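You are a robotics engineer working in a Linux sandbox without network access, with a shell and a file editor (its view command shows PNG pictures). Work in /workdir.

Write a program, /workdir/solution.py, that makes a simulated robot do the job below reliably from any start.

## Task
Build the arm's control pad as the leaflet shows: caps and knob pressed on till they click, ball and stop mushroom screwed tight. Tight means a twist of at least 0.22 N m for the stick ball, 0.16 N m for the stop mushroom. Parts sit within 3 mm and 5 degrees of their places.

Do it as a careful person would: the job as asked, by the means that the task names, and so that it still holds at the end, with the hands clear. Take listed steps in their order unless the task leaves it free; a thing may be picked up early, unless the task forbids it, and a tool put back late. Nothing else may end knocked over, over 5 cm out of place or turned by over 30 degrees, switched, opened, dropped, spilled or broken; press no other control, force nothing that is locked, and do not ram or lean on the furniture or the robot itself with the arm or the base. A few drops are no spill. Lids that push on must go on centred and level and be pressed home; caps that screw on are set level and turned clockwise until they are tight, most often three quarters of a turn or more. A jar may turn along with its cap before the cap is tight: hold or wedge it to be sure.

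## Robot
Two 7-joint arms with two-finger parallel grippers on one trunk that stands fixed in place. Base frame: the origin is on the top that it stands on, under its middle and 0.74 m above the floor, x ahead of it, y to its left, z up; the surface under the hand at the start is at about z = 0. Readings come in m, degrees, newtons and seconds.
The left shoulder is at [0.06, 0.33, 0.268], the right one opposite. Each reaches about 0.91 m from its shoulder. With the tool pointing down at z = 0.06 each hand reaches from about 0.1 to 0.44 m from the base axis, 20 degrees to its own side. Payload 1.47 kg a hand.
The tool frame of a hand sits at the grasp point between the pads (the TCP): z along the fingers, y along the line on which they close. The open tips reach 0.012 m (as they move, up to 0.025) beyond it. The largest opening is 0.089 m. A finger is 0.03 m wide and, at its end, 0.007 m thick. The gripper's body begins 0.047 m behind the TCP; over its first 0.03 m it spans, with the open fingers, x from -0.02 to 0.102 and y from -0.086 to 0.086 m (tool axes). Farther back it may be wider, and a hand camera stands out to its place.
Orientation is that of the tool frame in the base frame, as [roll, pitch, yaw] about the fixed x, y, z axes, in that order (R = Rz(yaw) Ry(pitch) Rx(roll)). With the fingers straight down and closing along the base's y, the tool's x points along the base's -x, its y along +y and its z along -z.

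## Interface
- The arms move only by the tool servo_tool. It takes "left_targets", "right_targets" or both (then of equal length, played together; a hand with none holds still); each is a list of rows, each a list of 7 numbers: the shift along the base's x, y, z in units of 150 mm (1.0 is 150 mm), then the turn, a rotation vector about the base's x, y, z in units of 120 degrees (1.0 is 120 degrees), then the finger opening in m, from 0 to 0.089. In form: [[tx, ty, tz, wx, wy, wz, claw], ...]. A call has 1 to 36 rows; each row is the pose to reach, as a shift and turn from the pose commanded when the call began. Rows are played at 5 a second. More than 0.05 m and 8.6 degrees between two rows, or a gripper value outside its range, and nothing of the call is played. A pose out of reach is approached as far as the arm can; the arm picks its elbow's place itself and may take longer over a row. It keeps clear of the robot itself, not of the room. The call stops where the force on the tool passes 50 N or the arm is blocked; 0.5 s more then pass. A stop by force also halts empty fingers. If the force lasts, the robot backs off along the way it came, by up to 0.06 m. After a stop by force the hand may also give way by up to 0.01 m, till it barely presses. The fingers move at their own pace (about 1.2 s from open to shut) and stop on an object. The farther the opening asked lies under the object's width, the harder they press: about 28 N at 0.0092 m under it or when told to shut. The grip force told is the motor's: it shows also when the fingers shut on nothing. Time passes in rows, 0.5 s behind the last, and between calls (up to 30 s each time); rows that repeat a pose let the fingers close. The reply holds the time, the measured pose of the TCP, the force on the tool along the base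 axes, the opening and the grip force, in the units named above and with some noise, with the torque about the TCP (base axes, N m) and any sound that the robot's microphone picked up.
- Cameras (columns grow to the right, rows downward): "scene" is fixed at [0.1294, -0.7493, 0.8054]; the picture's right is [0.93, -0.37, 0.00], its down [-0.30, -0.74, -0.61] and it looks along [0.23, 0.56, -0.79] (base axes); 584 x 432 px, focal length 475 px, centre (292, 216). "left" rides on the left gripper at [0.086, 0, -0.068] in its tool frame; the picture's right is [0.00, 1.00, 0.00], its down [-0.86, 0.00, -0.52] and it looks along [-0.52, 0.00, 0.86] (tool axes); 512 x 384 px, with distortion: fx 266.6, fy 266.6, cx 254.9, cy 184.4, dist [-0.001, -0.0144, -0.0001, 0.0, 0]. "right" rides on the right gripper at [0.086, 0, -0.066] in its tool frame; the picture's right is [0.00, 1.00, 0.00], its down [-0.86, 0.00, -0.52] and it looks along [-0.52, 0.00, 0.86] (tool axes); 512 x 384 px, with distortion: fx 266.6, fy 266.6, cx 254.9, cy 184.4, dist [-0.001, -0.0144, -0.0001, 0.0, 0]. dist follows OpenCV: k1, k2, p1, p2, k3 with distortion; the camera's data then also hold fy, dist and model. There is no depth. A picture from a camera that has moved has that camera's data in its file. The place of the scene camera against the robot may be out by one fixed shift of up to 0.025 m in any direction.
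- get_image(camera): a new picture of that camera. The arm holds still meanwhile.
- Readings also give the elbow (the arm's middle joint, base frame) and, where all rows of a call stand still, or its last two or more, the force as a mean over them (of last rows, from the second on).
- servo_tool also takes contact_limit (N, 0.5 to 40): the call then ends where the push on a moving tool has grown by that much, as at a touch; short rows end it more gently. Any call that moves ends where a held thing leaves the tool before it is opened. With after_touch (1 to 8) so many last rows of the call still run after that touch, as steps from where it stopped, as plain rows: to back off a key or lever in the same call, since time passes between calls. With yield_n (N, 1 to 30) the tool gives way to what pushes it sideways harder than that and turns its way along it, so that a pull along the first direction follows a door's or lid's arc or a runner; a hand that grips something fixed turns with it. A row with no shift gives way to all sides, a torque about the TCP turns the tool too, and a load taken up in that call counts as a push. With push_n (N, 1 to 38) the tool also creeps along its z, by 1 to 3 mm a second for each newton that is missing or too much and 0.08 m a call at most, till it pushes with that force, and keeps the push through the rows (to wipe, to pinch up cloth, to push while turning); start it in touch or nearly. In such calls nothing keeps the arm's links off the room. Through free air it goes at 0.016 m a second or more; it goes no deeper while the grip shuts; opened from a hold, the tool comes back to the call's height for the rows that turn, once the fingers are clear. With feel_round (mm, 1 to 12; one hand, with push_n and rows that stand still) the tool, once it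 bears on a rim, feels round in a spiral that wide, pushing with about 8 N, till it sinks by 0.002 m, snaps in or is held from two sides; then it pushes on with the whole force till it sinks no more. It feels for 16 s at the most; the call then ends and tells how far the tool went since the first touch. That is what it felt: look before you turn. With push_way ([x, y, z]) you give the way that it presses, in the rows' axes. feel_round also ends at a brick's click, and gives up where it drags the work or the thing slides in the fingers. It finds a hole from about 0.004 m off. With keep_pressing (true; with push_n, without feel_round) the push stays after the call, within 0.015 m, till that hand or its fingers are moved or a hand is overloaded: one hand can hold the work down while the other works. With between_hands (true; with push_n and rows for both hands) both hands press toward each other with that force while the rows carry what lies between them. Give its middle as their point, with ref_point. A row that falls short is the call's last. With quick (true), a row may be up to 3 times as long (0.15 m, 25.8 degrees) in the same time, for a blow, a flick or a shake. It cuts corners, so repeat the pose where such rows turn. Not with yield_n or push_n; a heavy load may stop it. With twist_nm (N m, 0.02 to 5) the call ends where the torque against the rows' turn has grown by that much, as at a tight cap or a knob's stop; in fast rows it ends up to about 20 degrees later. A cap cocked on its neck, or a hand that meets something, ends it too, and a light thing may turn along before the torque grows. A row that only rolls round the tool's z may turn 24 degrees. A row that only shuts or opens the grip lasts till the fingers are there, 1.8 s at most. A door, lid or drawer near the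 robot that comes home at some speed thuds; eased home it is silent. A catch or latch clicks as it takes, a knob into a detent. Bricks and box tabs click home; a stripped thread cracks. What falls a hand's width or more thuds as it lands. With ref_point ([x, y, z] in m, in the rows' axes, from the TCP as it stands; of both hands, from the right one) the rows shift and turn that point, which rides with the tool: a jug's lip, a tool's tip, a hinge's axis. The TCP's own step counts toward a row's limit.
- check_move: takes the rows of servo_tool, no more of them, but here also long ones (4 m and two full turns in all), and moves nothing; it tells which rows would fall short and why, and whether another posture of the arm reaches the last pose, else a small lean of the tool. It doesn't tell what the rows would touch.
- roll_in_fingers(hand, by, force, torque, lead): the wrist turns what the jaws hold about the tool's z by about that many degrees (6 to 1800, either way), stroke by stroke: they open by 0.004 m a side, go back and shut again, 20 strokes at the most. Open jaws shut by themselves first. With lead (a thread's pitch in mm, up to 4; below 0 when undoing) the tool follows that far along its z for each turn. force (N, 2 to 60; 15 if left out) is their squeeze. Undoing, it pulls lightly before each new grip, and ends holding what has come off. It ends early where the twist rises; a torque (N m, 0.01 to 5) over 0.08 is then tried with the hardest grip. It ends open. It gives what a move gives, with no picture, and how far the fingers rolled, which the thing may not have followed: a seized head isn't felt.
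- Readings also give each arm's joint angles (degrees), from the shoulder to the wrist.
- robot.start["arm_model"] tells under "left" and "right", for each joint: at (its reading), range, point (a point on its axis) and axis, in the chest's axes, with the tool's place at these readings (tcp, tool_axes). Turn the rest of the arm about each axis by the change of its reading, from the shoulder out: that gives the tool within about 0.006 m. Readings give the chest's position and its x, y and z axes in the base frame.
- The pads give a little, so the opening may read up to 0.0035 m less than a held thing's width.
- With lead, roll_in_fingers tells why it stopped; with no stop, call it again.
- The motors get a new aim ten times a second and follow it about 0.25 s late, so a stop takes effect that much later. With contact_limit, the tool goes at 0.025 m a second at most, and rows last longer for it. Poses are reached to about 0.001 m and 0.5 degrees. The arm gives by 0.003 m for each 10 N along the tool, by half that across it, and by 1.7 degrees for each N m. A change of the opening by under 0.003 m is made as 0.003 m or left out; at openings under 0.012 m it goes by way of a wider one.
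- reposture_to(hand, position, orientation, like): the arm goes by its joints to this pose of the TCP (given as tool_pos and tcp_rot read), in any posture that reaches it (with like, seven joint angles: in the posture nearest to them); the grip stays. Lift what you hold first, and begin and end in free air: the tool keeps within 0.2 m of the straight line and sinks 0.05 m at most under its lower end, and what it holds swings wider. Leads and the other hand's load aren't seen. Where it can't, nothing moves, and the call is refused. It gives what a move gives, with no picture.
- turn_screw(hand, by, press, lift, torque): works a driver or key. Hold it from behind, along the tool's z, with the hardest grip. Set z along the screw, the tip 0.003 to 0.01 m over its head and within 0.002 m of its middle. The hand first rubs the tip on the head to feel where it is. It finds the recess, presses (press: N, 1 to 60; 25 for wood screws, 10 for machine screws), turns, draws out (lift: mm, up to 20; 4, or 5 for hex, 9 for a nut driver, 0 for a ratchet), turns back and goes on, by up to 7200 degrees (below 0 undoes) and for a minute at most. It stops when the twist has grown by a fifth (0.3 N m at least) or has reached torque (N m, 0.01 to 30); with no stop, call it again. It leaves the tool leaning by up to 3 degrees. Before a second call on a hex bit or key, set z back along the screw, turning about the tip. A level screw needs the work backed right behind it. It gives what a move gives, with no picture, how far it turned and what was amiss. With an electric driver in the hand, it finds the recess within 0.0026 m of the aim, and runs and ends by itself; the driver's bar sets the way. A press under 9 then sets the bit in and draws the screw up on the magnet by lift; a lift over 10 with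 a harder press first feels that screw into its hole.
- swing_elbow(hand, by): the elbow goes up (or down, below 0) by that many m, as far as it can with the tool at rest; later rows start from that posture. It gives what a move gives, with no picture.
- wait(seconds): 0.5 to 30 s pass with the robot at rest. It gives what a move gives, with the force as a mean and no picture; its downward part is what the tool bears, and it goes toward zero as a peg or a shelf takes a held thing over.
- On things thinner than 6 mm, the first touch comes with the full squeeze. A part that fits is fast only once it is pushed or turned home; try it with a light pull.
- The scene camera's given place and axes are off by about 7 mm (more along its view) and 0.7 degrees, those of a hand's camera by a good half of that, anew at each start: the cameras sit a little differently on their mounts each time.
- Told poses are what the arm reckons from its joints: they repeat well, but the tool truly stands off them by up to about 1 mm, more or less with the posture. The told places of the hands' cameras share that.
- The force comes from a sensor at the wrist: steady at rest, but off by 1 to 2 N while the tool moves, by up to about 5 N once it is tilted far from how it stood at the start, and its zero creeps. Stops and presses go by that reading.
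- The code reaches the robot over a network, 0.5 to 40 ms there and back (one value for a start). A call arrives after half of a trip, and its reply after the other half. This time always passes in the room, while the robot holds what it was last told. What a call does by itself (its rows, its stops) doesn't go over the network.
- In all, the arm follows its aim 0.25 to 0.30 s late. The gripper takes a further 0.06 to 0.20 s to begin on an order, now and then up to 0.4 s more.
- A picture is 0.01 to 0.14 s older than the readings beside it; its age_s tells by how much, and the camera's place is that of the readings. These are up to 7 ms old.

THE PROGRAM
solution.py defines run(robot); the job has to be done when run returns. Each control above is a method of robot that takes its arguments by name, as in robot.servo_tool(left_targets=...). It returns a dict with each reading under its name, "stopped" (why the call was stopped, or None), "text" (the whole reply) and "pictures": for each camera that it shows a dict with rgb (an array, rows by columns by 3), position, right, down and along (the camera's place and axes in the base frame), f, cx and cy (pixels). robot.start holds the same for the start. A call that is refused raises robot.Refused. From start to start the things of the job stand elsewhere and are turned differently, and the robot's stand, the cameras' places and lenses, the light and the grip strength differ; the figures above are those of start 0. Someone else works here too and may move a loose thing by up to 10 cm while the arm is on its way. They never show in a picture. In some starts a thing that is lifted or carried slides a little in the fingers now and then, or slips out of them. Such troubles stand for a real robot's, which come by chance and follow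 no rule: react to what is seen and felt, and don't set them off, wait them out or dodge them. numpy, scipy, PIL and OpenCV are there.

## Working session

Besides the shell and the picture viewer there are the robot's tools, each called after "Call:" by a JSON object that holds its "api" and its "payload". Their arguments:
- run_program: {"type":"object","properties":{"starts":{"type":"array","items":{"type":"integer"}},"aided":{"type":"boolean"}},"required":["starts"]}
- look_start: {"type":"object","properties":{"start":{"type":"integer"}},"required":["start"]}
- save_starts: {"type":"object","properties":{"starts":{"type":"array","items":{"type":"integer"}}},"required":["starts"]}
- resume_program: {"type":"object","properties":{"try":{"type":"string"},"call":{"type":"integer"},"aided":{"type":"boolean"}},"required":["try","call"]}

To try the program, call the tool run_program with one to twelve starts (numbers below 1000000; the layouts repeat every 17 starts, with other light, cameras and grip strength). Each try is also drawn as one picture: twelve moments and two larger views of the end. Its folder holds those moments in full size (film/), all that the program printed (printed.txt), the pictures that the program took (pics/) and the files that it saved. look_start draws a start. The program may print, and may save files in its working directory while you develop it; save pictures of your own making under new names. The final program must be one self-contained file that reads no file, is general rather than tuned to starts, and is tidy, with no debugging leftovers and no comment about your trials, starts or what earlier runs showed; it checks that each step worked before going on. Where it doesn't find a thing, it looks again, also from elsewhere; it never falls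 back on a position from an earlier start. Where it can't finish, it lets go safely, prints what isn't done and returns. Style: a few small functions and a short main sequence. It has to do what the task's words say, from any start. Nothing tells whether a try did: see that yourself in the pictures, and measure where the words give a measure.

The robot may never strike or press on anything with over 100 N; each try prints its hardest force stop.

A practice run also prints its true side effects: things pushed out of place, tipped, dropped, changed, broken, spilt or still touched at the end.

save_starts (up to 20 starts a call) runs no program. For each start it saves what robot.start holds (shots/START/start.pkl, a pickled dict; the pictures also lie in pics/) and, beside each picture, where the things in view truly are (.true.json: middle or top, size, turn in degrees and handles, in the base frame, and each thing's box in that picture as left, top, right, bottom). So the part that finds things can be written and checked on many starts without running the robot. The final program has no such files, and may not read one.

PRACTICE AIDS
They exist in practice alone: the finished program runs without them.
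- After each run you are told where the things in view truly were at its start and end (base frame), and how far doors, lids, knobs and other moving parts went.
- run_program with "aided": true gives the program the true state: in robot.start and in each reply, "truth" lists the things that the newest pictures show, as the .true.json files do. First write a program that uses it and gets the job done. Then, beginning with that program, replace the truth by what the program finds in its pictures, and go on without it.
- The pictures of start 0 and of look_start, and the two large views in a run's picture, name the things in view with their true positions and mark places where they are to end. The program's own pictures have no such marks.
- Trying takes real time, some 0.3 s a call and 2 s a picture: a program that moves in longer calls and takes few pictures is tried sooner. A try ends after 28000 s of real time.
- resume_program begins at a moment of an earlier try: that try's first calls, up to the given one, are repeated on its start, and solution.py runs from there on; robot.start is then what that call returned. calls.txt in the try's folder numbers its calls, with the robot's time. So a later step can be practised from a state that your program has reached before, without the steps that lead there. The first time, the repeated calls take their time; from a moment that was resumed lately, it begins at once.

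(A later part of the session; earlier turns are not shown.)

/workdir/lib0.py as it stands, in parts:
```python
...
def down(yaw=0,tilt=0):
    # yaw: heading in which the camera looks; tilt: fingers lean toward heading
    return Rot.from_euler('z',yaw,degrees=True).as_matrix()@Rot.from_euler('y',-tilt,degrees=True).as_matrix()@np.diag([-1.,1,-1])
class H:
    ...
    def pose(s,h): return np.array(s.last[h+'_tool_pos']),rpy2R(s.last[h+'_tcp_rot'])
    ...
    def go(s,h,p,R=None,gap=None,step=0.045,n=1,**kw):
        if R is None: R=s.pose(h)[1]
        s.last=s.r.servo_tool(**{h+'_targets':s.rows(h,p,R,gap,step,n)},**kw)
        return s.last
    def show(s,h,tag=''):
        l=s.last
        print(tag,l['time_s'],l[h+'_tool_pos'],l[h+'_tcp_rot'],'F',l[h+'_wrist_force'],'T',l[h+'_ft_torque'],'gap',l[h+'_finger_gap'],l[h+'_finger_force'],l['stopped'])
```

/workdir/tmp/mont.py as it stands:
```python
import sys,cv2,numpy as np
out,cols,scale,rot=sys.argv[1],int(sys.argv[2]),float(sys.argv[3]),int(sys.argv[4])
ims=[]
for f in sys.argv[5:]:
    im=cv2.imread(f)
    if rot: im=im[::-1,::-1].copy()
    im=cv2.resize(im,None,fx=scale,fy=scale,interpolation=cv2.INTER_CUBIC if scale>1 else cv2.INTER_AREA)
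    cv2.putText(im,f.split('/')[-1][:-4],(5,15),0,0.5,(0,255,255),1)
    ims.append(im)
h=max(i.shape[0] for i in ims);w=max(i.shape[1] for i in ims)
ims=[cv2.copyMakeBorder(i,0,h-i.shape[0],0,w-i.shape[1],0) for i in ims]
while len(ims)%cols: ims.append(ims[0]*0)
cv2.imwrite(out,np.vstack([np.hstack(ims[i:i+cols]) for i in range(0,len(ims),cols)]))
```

View /workdir/tmp/a.png

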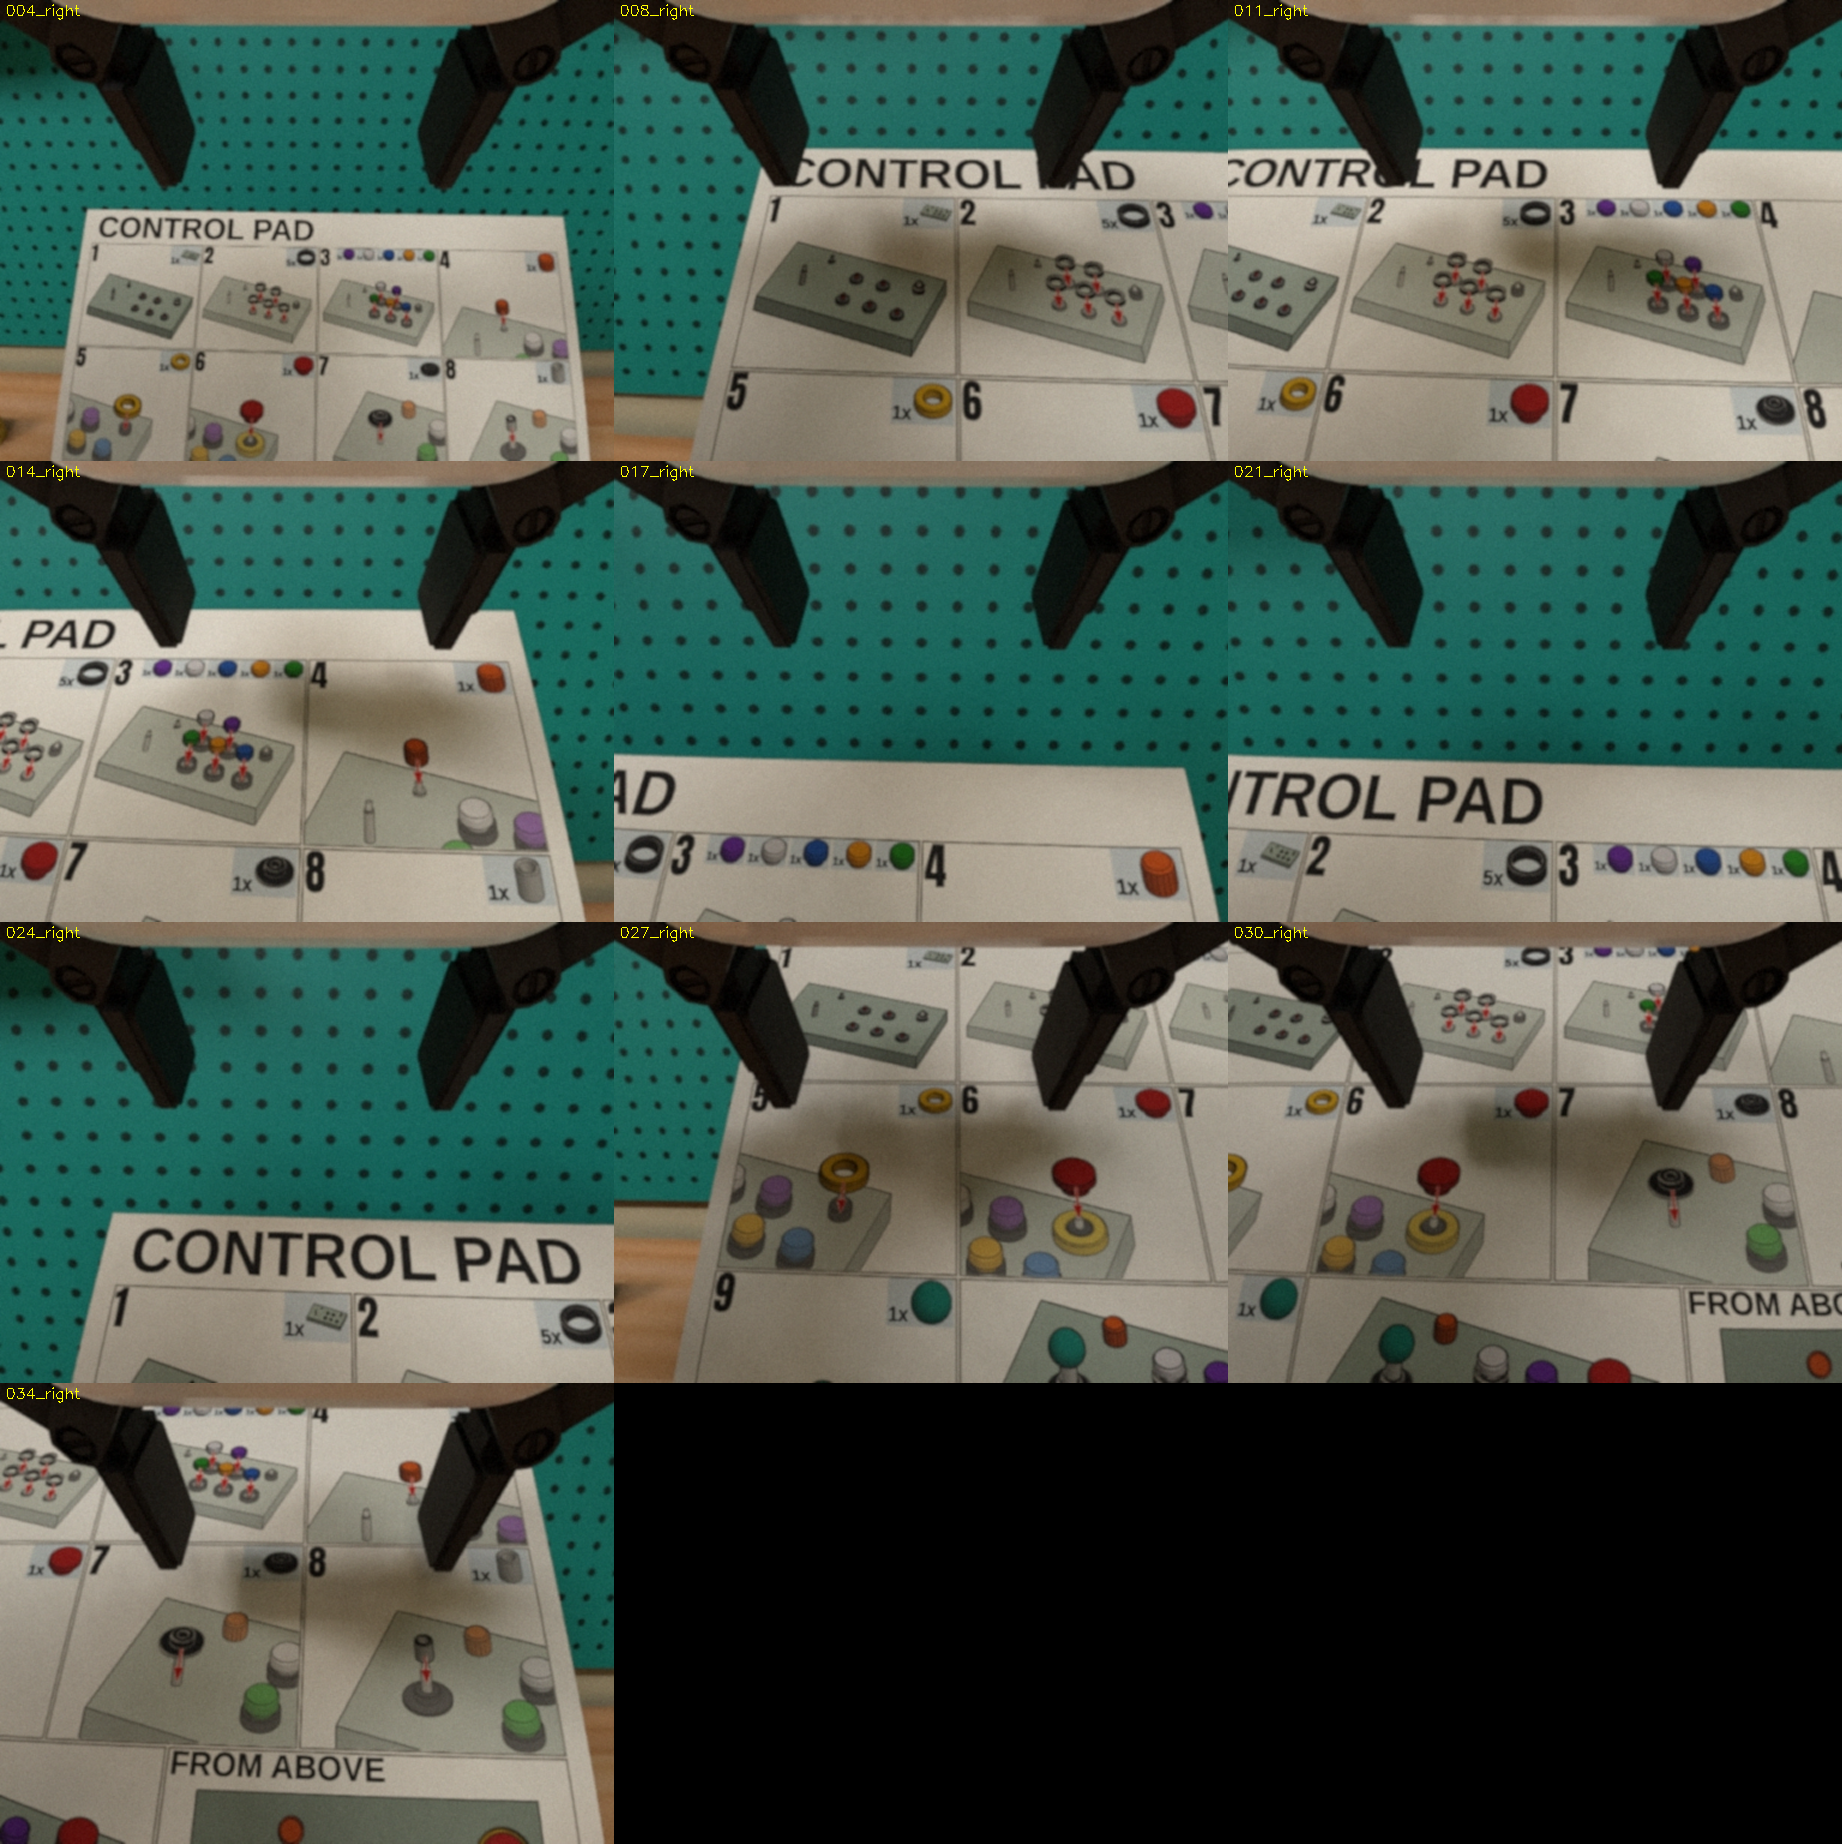

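View /workdir/tmp/b.png

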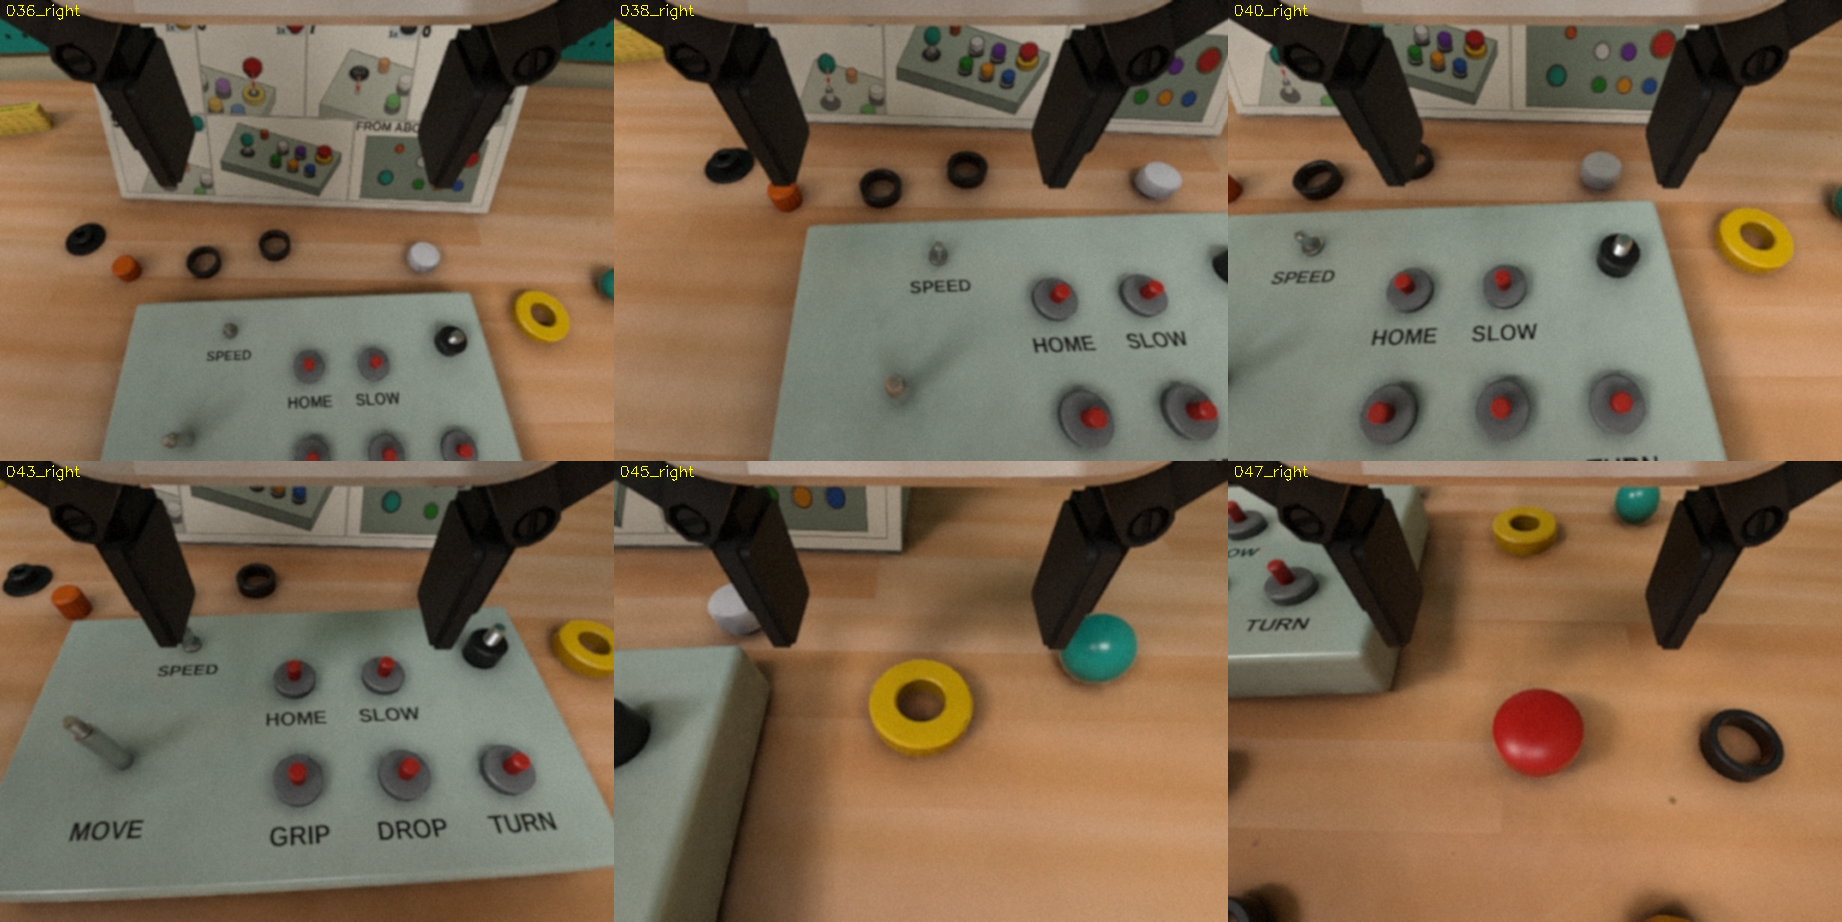

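```bash
cd /workdir; cat >> lib0.py <<'E'
def snap(robot,h,store,tag,a):
    r=robot.get_image(camera=h)
    p=dict(r['pictures'][h]); p['tag']=tag; p['hand']=h; p['tcp']=a.pose(h); p['truth']=r.get('truth'); p['gap']=a.last[h+'_finger_gap']
    store.append(p); return p
def hold(a,h,n=2):
    a.last=a.r.servo_tool(**{h+'_targets':[[0]*6+[a.gap[h]]]*n}); return a.last
E
cat lib0.py > solution.py; cat >> solution.py <<'E'
def run(robot):
    a=H(robot); S=[]
    T=robot.start['truth']
    if isinstance(T,dict): T=T['things']
    con=[t for t in T if 'console' in t['name']][0]
    C=np.array(con['centre']);C[2]=0; yaw=con['yaw']; Rc=Rot.from_euler('z',yaw,degrees=True).as_matrix()
    a.go('right',[0.35,-0.3,0.35])
    h='left'
    def view(pt,dist,head,tilt,tag):
        R=down(head,tilt)
        d=R@np.array([-0.52,0,0.86])*0.95+0.3*(R@np.array([0.86,0,0.52])); d/=np.linalg.norm(d)
        cam=np.array(pt)-d*dist
        p=cam-R@[0.086,0,-0.068]
        p0,R0=a.pose(h)
        if np.linalg.norm(Rot.from_matrix(R@R0.T).as_rotvec(degrees=True))>20 or np.linalg.norm(p-p0)>0.05:
            a.go(h,[p0[0],p0[1],max(p0[2],0.15)])
            a.go(h,[p[0],p[1],max(p[2],0.15)],R)
        a.go(h,p,R); hold(a,h); a.show(h,tag)
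        snap(robot,h,S,tag,a)
    L=lambda u,v,z:C+Rc@[u,v,z]
    f=yaw+90
    for u,v,dist,dh,tilt in [(0,0,0.26,0,0),(0,0,0.26,45,0),(0,0,0.26,90,0),(-0.07,0,0.16,90,0),(-0.07,0,0.16,45,0),(-0.07,0,0.16,0,0),(0.06,0,0.16,0,0),(0.06,0,0.16,45,0),(0.06,0,0.16,90,0),(0.06,0,0.18,90,25),(-0.07,0,0.18,90,25),(0,0,0.26,130,0),(0,0,0.26,-40,0)]:
        view(L(u,v,0.035),dist,f+dh,tilt,'con')
    for t in T:
        c=np.array(t['centre'])
        if t['name'] in('dust disc','speed knob','stick sleeve') or (np.linalg.norm(c[:2]-[0.553,0.289])<0.01) or (np.linalg.norm(c[:2]-[0.452,0.372])<0.01):
            if t['name']=='stick sleeve':
                view(c,0.125,-90,0,t['name']); view(c,0.16,-90,20,t['name'])
            else:
                view(c,0.11,0,0,t['name']); view(c,0.11,40,0,t['name']); view(c,0.125,0,25,t['name'])
    p0,R0=a.pose(h);a.go(h,[p0[0],p0[1],0.2])
    pickle.dump(S,open('geo.pkl','wb'))
E
```

```text
(no output)
```

Call:
{"api": "run_program", "payload": {"starts": [1], "aided": true}}

```text
start 1: the program ran to its end; ended at 129 s after 137 calls; force stops 0; side effects: none; picture: runs/004_start1/film.png
truly, at the start (base frame, m): pad console middle [0.354, 0.194, 0.04], turned -134.0 degrees; button ring middle [0.065, 0.078, 0.006], turned -56.0 degrees; button ring middle [0.226, 0.271, 0.006], turned 91.0 degrees; button ring middle [0.452, 0.372, 0.006], turned -90.0 degrees; button ring middle [0.328, -0.042, 0.006], turned -128.0 degrees; button ring middle [0.302, 0.469, 0.006], turned 120.0 degrees; dust disc middle [0.613, 0.378, 0.006], turned 26.0 degrees; stick sleeve middle [0.21, 0.063, 0.011], turned -121.0 degrees; stop collar middle [0.093, -0.087, 0.006], turned -41.0 degrees; button cap middle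 [0.553, 0.289, 0.01], turned -25.0 degrees; button cap middle [0.17, -0.165, 0.01], turned -75.0 degrees; button cap middle [0.466, 0.112, 0.01], turned -177.0 degrees; button cap middle [0.084, 0.162, 0.01], turned -148.0 degrees; button cap middle [0.176, 0.362, 0.01], turned -98.0 degrees; stop mushroom middle [0.11, 0.01, 0.014], turned -62.0 degrees; speed knob middle [0.524, 0.354, 0.01], turned -45.0 degrees
truly, at the end (base frame, m): pad console middle [0.354, 0.194, 0.04], turned -134.0 degrees; button ring middle [0.065, 0.078, 0.006], turned -56.0 degrees; button ring middle [0.226, 0.271, 0.006], turned 91.0 degrees; button ring middle [0.452, 0.372, 0.006], turned -90.0 degrees; button ring middle [0.328, -0.042, 0.006], turned -128.0 degrees; button ring middle [0.302, 0.469, 0.006], turned 120.0 degrees; dust disc middle [0.613, 0.378, 0.006], turned 26.0 degrees; stick sleeve middle [0.21, 0.063, 0.011], turned -121.0 degrees; stop collar middle [0.093, -0.087, 0.006], turned -41.0 degrees; button cap middle [0.553, 0.289, 0.01], turned -25.0 degrees; button cap middle [0.17, -0.165, 0.01], turned -75.0 degrees; button cap middle [0.466, 0.112, 0.01], turned -177.0 degrees; button cap middle [0.084, 0.162, 0.01], turned -148.0 degrees; button cap middle [0.176, 0.362, 0.01], turned -98.0 degrees; stop mushroom middle [0.11, 0.01, 0.014], turned -62.0 degrees; speed knob middle [0.524, 0.354, 0.01], turned -45.0 degrees
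2] [-179.9, -0.2, 135.7] F [-0.1, 0.1, 0.0] T [-0.02, -0.01, 0.0] gap 0.0888 0.1 None
con 37.6 [0.3611, 0.152, 0.122] [-179.8, 0.1, -179.0] F [0.0, 0.0, 0.0] T [0.01, -0.01, -0.01] gap 0.0888 0.0 None
con 41.0 [0.3572, 0.1606, 0.1502] [-179.8, 0.1, -167.4] F [0.0, 0.2, 0.0] T [-0.02, 0.01, -0.01] gap 0.0888 0.0 None
con 44.2 [0.3558, 0.16, 0.1499] [179.8, 0.4, -166.4] F [0.1, 0.4, -0.2] T [-0.04, 0.02, -0.01] gap 0.0888 0.1 None
con 47.5 [0.3558, 0.1601, 0.15] [179.8, 0.4, -166.4] F [0.2, 0.2, -0.2] T [-0.03, 0.04, -0.01] gap 0.0888 0.0 None
con 50.7 [0.3558, 0.1601, 0.15] [179.8, 0.4, -166.4] F [0.1, 0.1, -0.2] T [-0.02, 0.02, 0.0] gap 0.0888 0.1 None
con 56.3 [0.3571, 0.169, 0.2197] [179.9, 0.0, 95.9] F [0.0, 0.2, 0.0] T [-0.02, 0.01, -0.01] gap 0.0888 0.0 None
button ring 62.0 [0.5116, 0.3724, 0.0457] [-180.0, 0.1, -180.0] F [0.2, 0.0, -0.2] T [0.01, 0.03, -0.01] gap 0.0888 0.0 None
button ring 67.0 [0.498, 0.4102, 0.0447] [-179.9, 0.1, -139.9] F [-0.1, 0.3, -0.1] T [-0.04, 0.0, 0.0] gap 0.0888 0.2 None
button ring 71.8 [0.4805, 0.3716, 0.0789] [179.9, 24.8, 179.9] F [0.0, 0.0, -0.1] T [0.01, -0.01, 0.0] gap 0.0888 0.1 None
dust disc 76.6 [0.6731, 0.377, 0.0453] [-180.0, 0.3, -179.9] F [0.2, 0.1, 0.0] T [-0.02, 0.04, 0.0] gap 0.0888 0.1 None
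dust disc 81.6 [0.6589, 0.4156, 0.0451] [-180.0, 0.0, -140.0] F [0.2, 0.0, 0.0] T [0.0, 0.03, 0.01] gap 0.0888 0.0 None
dust disc 86.5 [0.6422, 0.3786, 0.0786] [-179.7, 24.8, -179.8] F [-0.2, -0.1, 0.0] T [0.02, -0.03, 0.01] gap 0.0888 0.1 None
stick sleeve 93.2 [0.2112, 0.0071, 0.0648] [-180.0, 0.2, 89.9] F [0.0, 0.1, 0.0] T [-0.01, 0.0, 0.0] gap 0.0888 0.0 None
stick sleeve 97.3 [0.2101, 0.0485, 0.1097] [-179.9, 19.8, 89.9] F [0.0, -0.2, 0.2] T [0.04, 0.0, 0.0] gap 0.0888 0.1 None
button cap 103.2 [0.6126, 0.2885, 0.0495] [-179.9, 0.1, 179.9] F [0.1, 0.2, 0.0] T [-0.03, 0.01, 0.0] gap 0.0888 0.1 None
button cap 108.8 [0.5981, 0.3272, 0.1494] [179.8, 0.0, -140.8] F [0.1, 0.2, 0.0] T [-0.02, 0.01, -0.01] gap 0.0888 0.1 None
button cap 113.2 [0.5813, 0.2888, 0.0827] [-179.7, 25.0, 180.0] F [-0.2, 0.2, -0.2] T [-0.02, -0.04, -0.02] gap 0.0888 0.0 None
speed knob 117.7 [0.5841, 0.3541, 0.049] [-179.9, -0.1, -179.9] F [0.1, 0.2, 0.0] T [-0.03, 0.01, 0.0] gap 0.0888 0.1 None
speed knob 122.5 [0.5699, 0.3921, 0.0488] [-179.8, 0.0, -140.0] F [0.1, 0.2, -0.1] T [-0.03, 0.01, -0.01] gap 0.0888 0.1 None
speed knob 127.3 [0.5533, 0.3539, 0.0826] [-179.8, 25.2, 179.9] F [-0.2, 0.0, 0.0] T [0.01, -0.03, 0.0] gap 0.0888 0.1 None
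```

```bash
cd /workdir; ls runs/004_start1; head -12 runs/004_start1/printed.txt; F=(runs/004_start1/pics/*left.png); python3 tmp/mont.py tmp/a.png 3 1.2 1 ${F[@]:1:9};  python3 tmp/mont.py tmp/b.png 4 1 1 ${F[@]:14:16}
```

```text
calls.txt
film
film.png
geo.pkl
pics
printed.txt
solution.py
con 8.6 [0.3715, 0.1767, 0.2189] [-180.0, 0.0, 136.1] F [0.1, -0.1, 0.0] T [0.02, 0.01, 0.0] gap 0.0888 0.1 None
con 12.8 [0.3789, 0.1939, 0.2191] [179.9, 0.1, -178.8] F [0.1, -0.1, -0.1] T [0.02, 0.0, 0.0] gap 0.0888 0.0 None
con 16.6 [0.3748, 0.2019, 0.2195] [-179.8, -0.2, -158.0] F [-0.1, -0.1, -0.1] T [0.01, -0.02, 0.0] gap 0.0888 0.1 None
con 20.5 [0.4357, 0.282, 0.1331] [-179.8, -0.3, -134.5] F [0.0, 0.1, 0.0] T [-0.01, -0.01, 0.0] gap 0.0888 0.1 None
con 24.8 [0.4514, 0.2455, 0.1222] [179.8, 0.4, -178.7] F [0.0, 0.1, 0.1] T [0.0, 0.01, 0.0] gap 0.0888 0.1 None
con 29.1 [0.4377, 0.2115, 0.1227] [180.0, 0.0, 136.1] F [0.0, 0.1, 0.1] T [-0.01, -0.01, 0.0] gap 0.0888 0.0 None
con 33.4 [0.3468, 0.1164, 0.1222] [-179.9, -0.2, 135.7] F [-0.1, 0.1, 0.0] T [-0.02, -0.01, 0.0] gap 0.0888 0.1 None
con 37.6 [0.3611, 0.152, 0.122] [-179.8, 0.1, -179.0] F [0.0, 0.0, 0.0] T [0.01, -0.01, -0.01] gap 0.0888 0.0 None
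con 41.0 [0.3572, 0.1606, 0.1502] [-179.8, 0.1, -167.4] F [0.0, 0.2, 0.0] T [-0.02, 0.01, -0.01] gap 0.0888 0.0 None
con 44.2 [0.3558, 0.16, 0.1499] [179.8, 0.4, -166.4] F [0.1, 0.4, -0.2] T [-0.04, 0.02, -0.01] gap 0.0888 0.1 None
con 47.5 [0.3558, 0.1601, 0.15] [179.8, 0.4, -166.4] F [0.2, 0.2, -0.2] T [-0.03, 0.04, -0.01] gap 0.0888 0.0 None
con 50.7 [0.3558, 0.1601, 0.15] [179.8, 0.4, -166.4] F [0.1, 0.1, -0.2] T [-0.02, 0.02, 0.0] gap 0.0888 0.1 None
```

View /workdir/tmp/a.png

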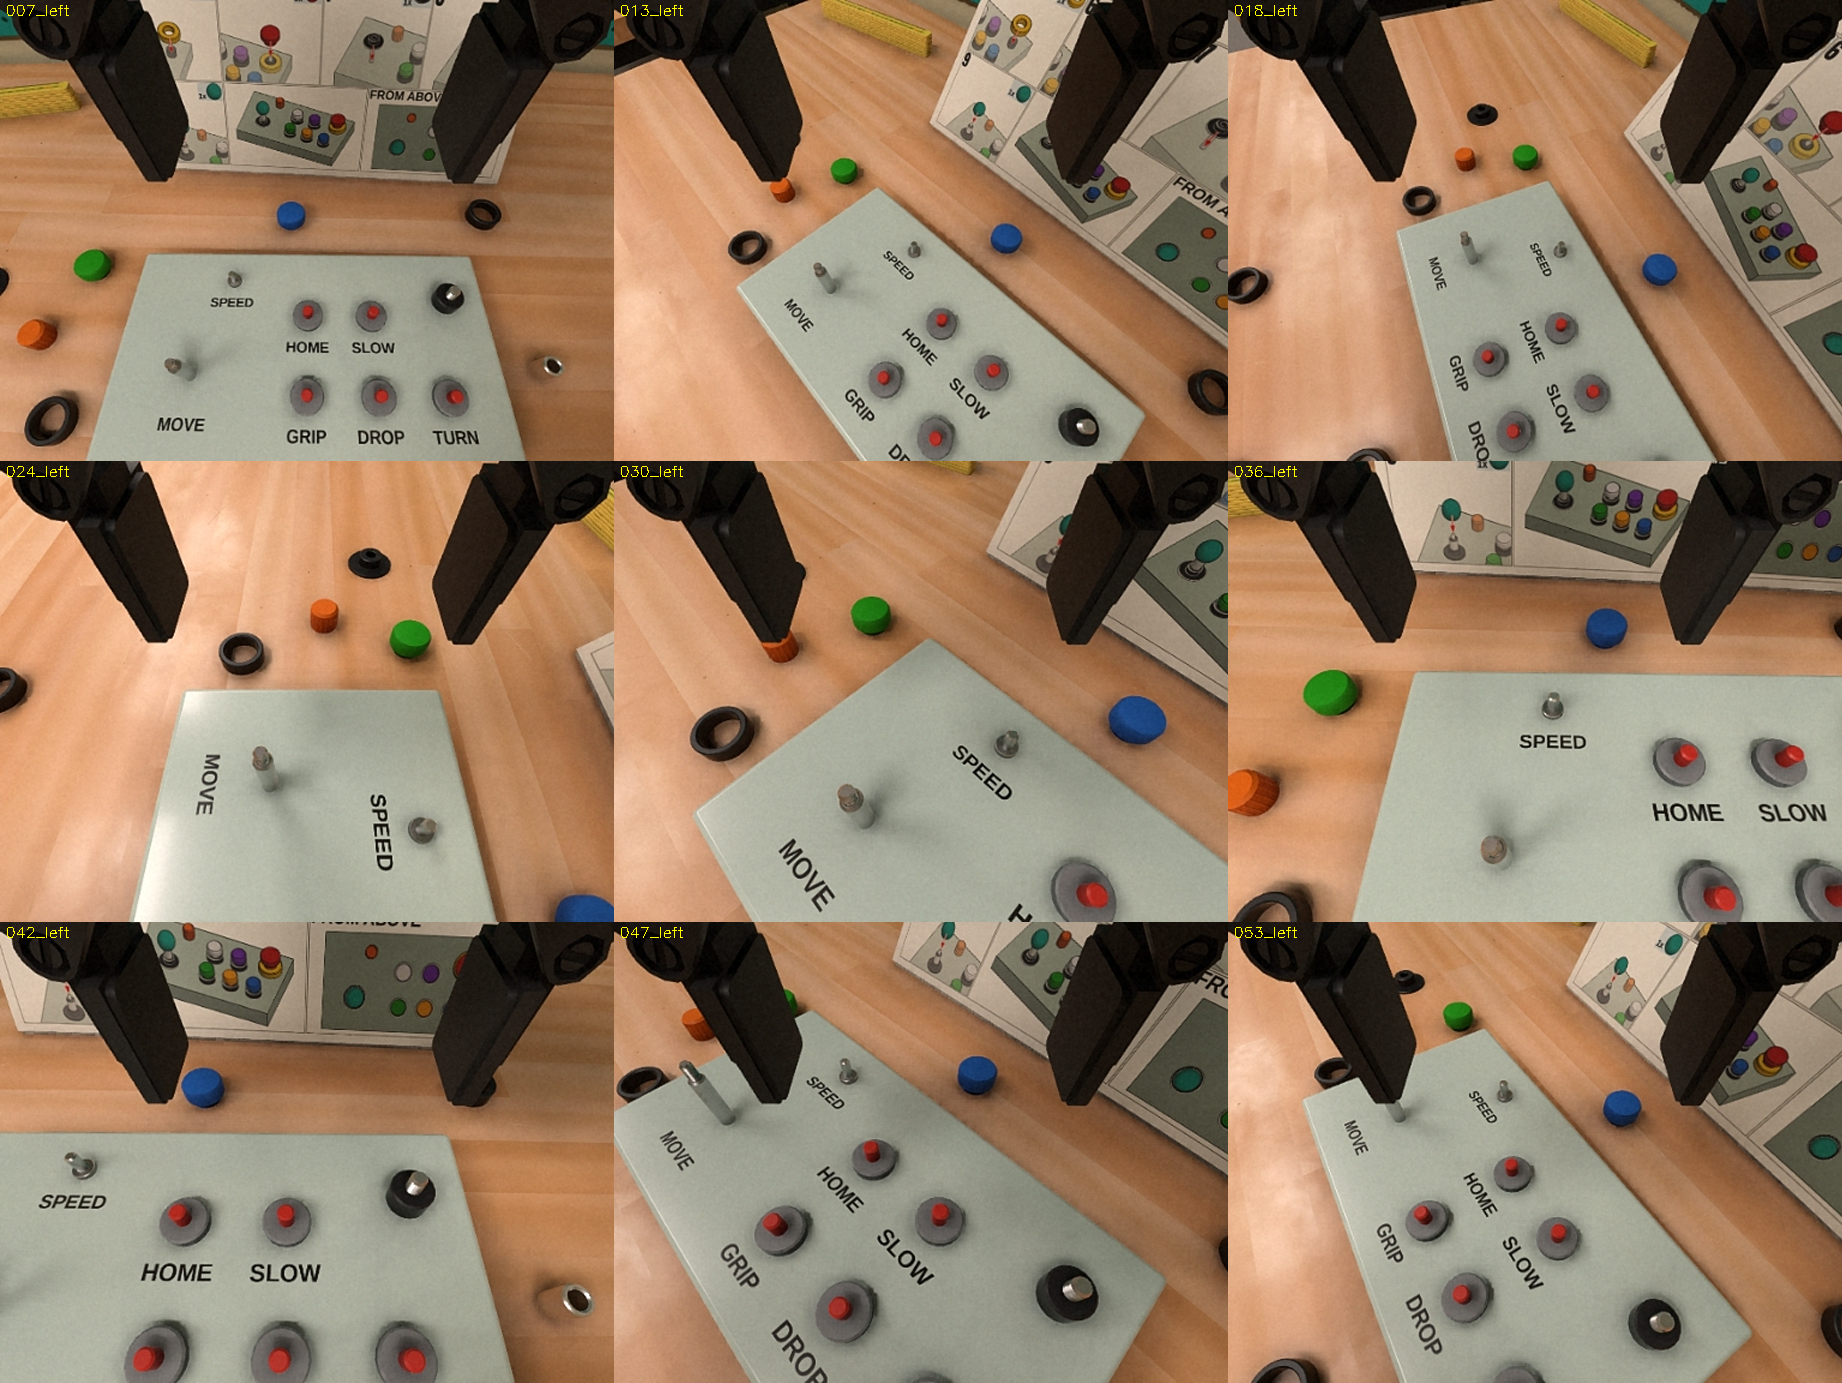

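View /workdir/tmp/b.png

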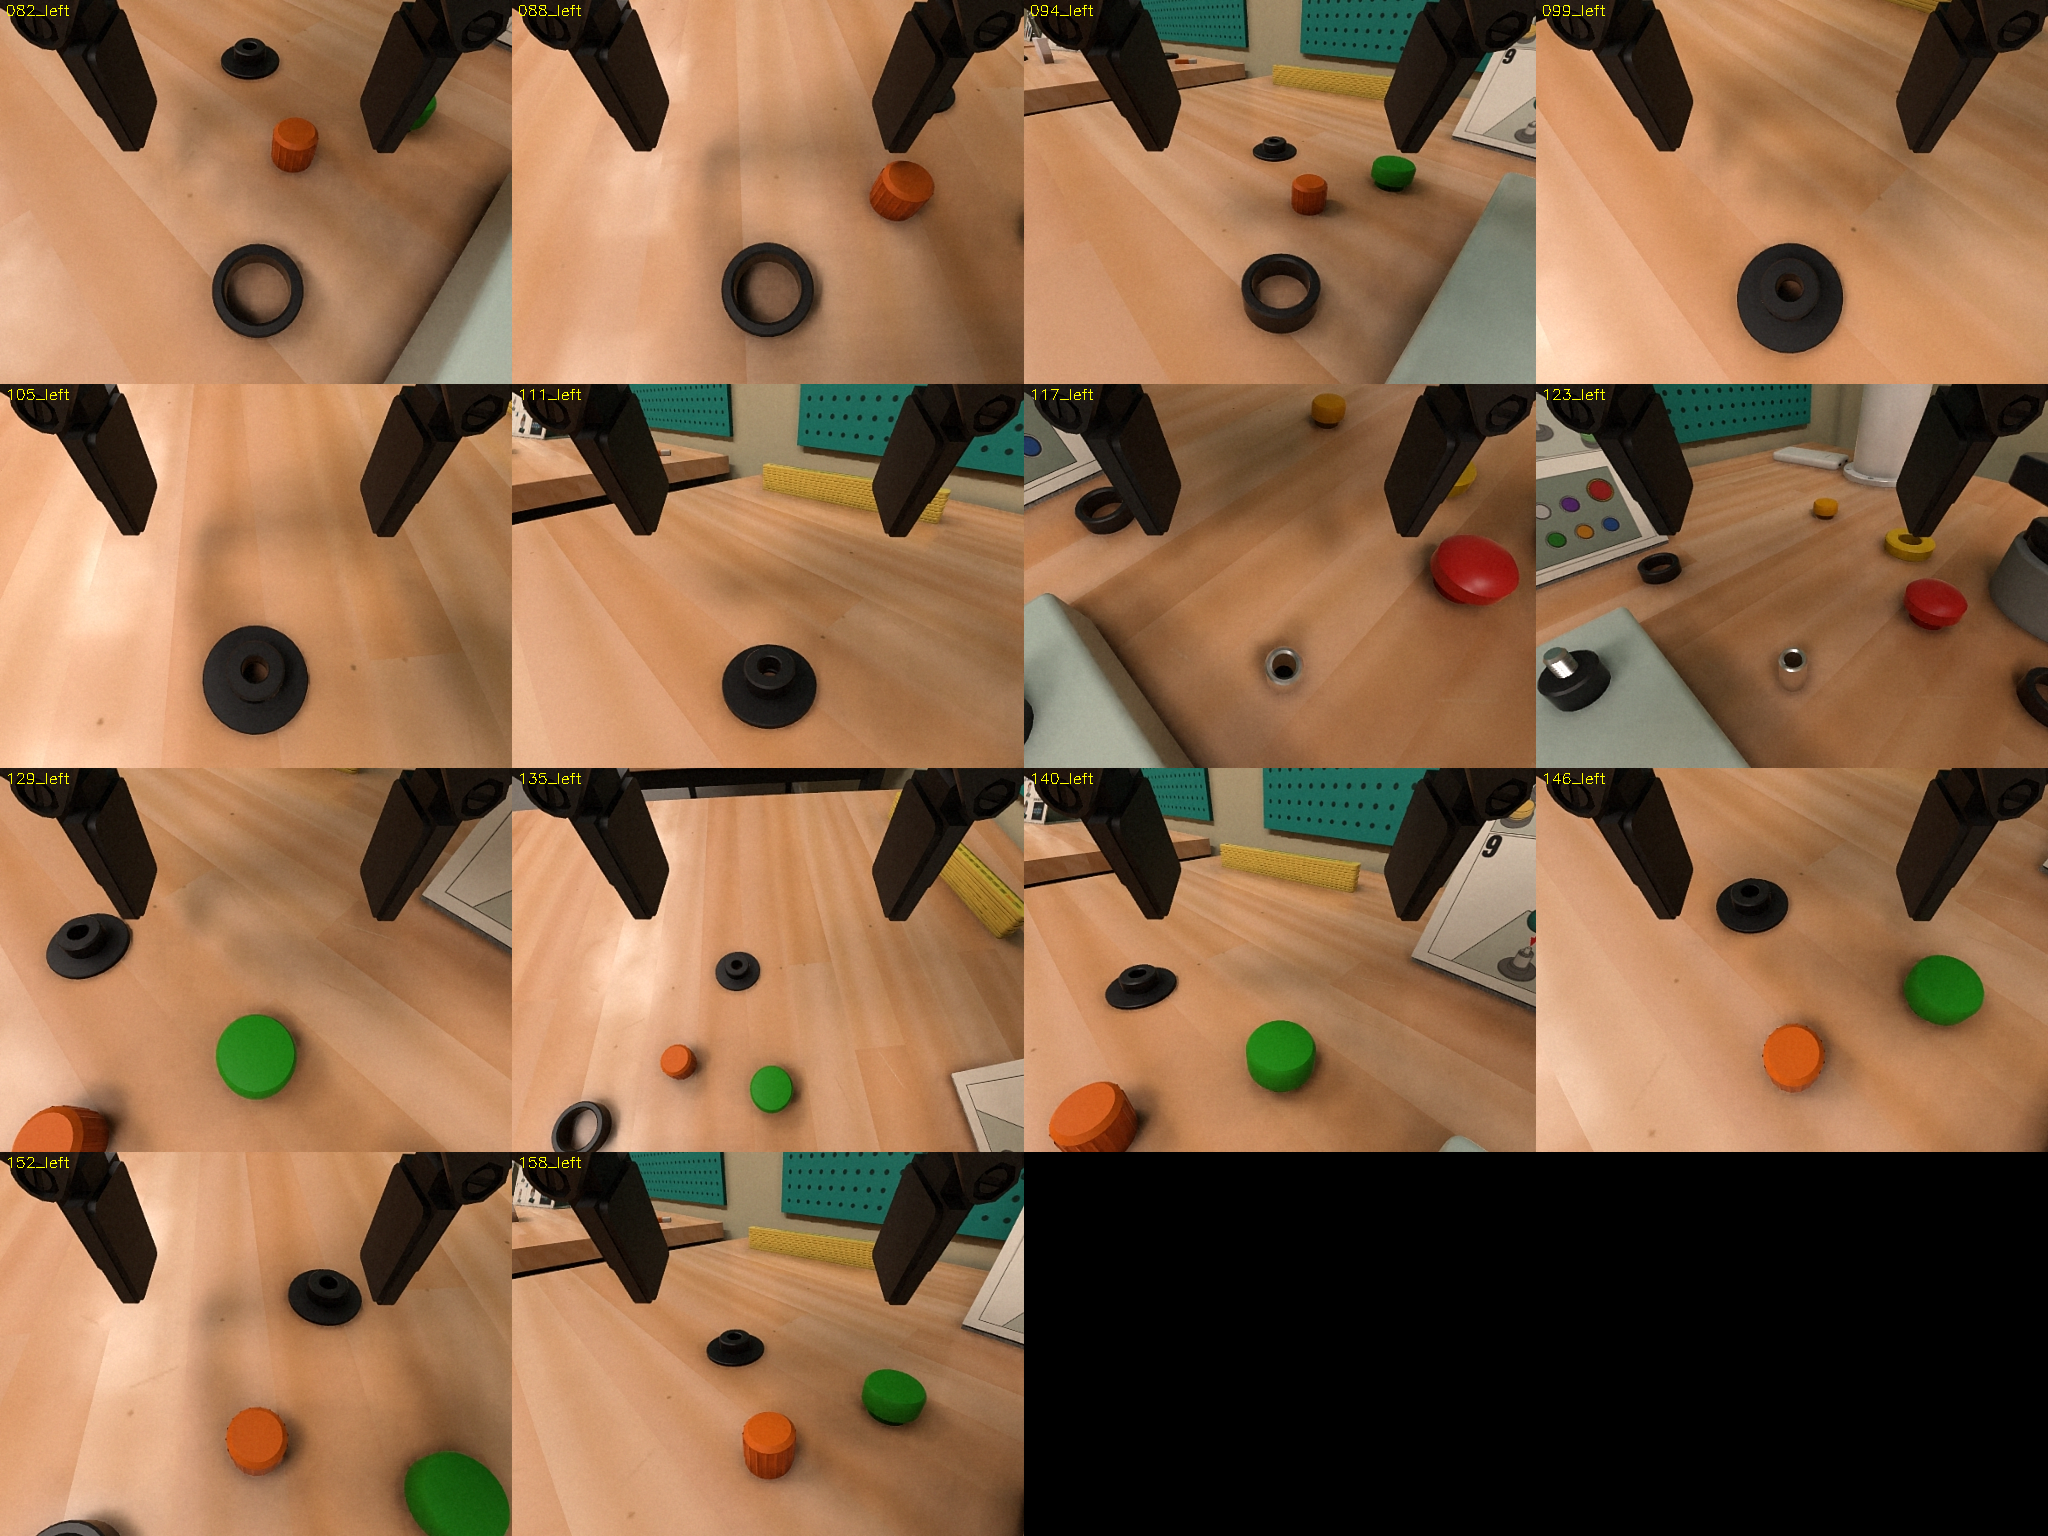

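```bash
cd /workdir; cat > tmp/geo.py <<'E'
import pickle, numpy as np, cv2
from scipy.spatial.transform import Rotation as Rot
class Cam:
    def __init__(s,p,fix=None):
        s.p=p; s.rgb=p['rgb']
        s.R=np.array([p['right'],p['down'],p['along']]).T
        U,_,V=np.linalg.svd(s.R); s.R=U@V
        s.t=np.array(p['position'],float)
        if fix is not None:
            s.t=s.t+s.R@fix[:3]; s.R=s.R@Rot.from_rotvec(fix[3:6]).as_matrix()
        s.f=np.array([p['f'],p.get('fy',p['f'])]); s.c=np.array([p['cx'],p['cy']]); s.k=np.array(p.get('dist',np.zeros(5)),float)
    def px(s,P):
        q=(np.asarray(P)-s.t)@s.R; x=q[...,0]/q[...,2]; y=q[...,1]/q[...,2]; r=x*x+y*y
        k1,k2,p1,p2,k3=s.k
        g=1+k1*r+k2*r*r+k3*r**3
        o=np.stack([x*g+2*p1*x*y+p2*(r+2*x*x), y*g+p1*(r+2*y*y)+2*p2*x*y],-1)*s.f+s.c
        o[(q[...,2]<0.01)|(r>2.5)]=-1e4
        return o
def L(con,P):
    c,s=np.cos(con[2]),np.sin(con[2]); P=np.asarray(P,float)
    return np.stack([con[0]+c*P[...,0]-s*P[...,1],con[1]+s*P[...,0]+c*P[...,1],P[...,2]],-1)
def rect(cam,con,z,res=0.0005,U=0.16,V=0.095):
    u,v=np.meshgrid(np.arange(-U,U,res),np.arange(V,-V,-res))
    m=cam.px(L(con,np.stack([u,v,u*0+z],-1))).astype(np.float32)
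    return cv2.remap(cam.rgb,m[...,0],m[...,1],cv2.INTER_CUBIC),u,v
E
cat > tmp/g1.py <<'E'
import sys; sys.path.insert(0,'tmp')
from geo import *
S=pickle.load(open('runs/004_start1/geo.pkl','rb'))
print({k:v for k,v in S[0].items() if k not in('rgb','truth')})
con=[0.354,0.194,np.radians(-134)]
ims=[]
for i in (0,1,2,12,5,6):
    im,u,v=rect(Cam(S[i]),con,0.03)
    for x in range(-15,16,5): cv2.line(im,(int((x/100+.16)/.0005),0),(int((x/100+.16)/.0005),400),(0,0,255),1)
    for y in range(-5,6,5): cv2.line(im,(0,int((.095-y/100)/.0005)),(700,int((.095-y/100)/.0005)),(0,0,255),1)
    ims.append(im[:,:,::-1])
cv2.imwrite('tmp/a.png',np.vstack([np.hstack(ims[i:i+2]) for i in (0,2,4)]))
E
python3 tmp/g1.py
```

```text
{'position': array([0.3089, 0.2359, 0.2872]), 'right': array([ 6.937e-01,  7.204e-01, -3.000e-04]), 'down': array([ 0.6159, -0.5929,  0.5188]), 'along': array([ 0.3735, -0.3601, -0.8549]), 'f': 266.6, 'cx': 254.9, 'cy': 184.4, 'fy': 266.6, 'dist': array([-0.001 , -0.0144, -0.0001,  0.    ,  0.    ]), 'model': 'radial', 'age_s': 0.126, 'tag': 'con', 'hand': 'left', 'tcp': (array([0.3715, 0.1767, 0.2189]), array([[-7.20551112e-01,  6.93401828e-01, -8.49172330e-17],
       [ 6.93401828e-01,  7.20551112e-01, -8.82420613e-17],
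       [ 0.00000000e+00, -1.22464680e-16, -1.00000000e+00]])), 'gap': 0.0888}
```

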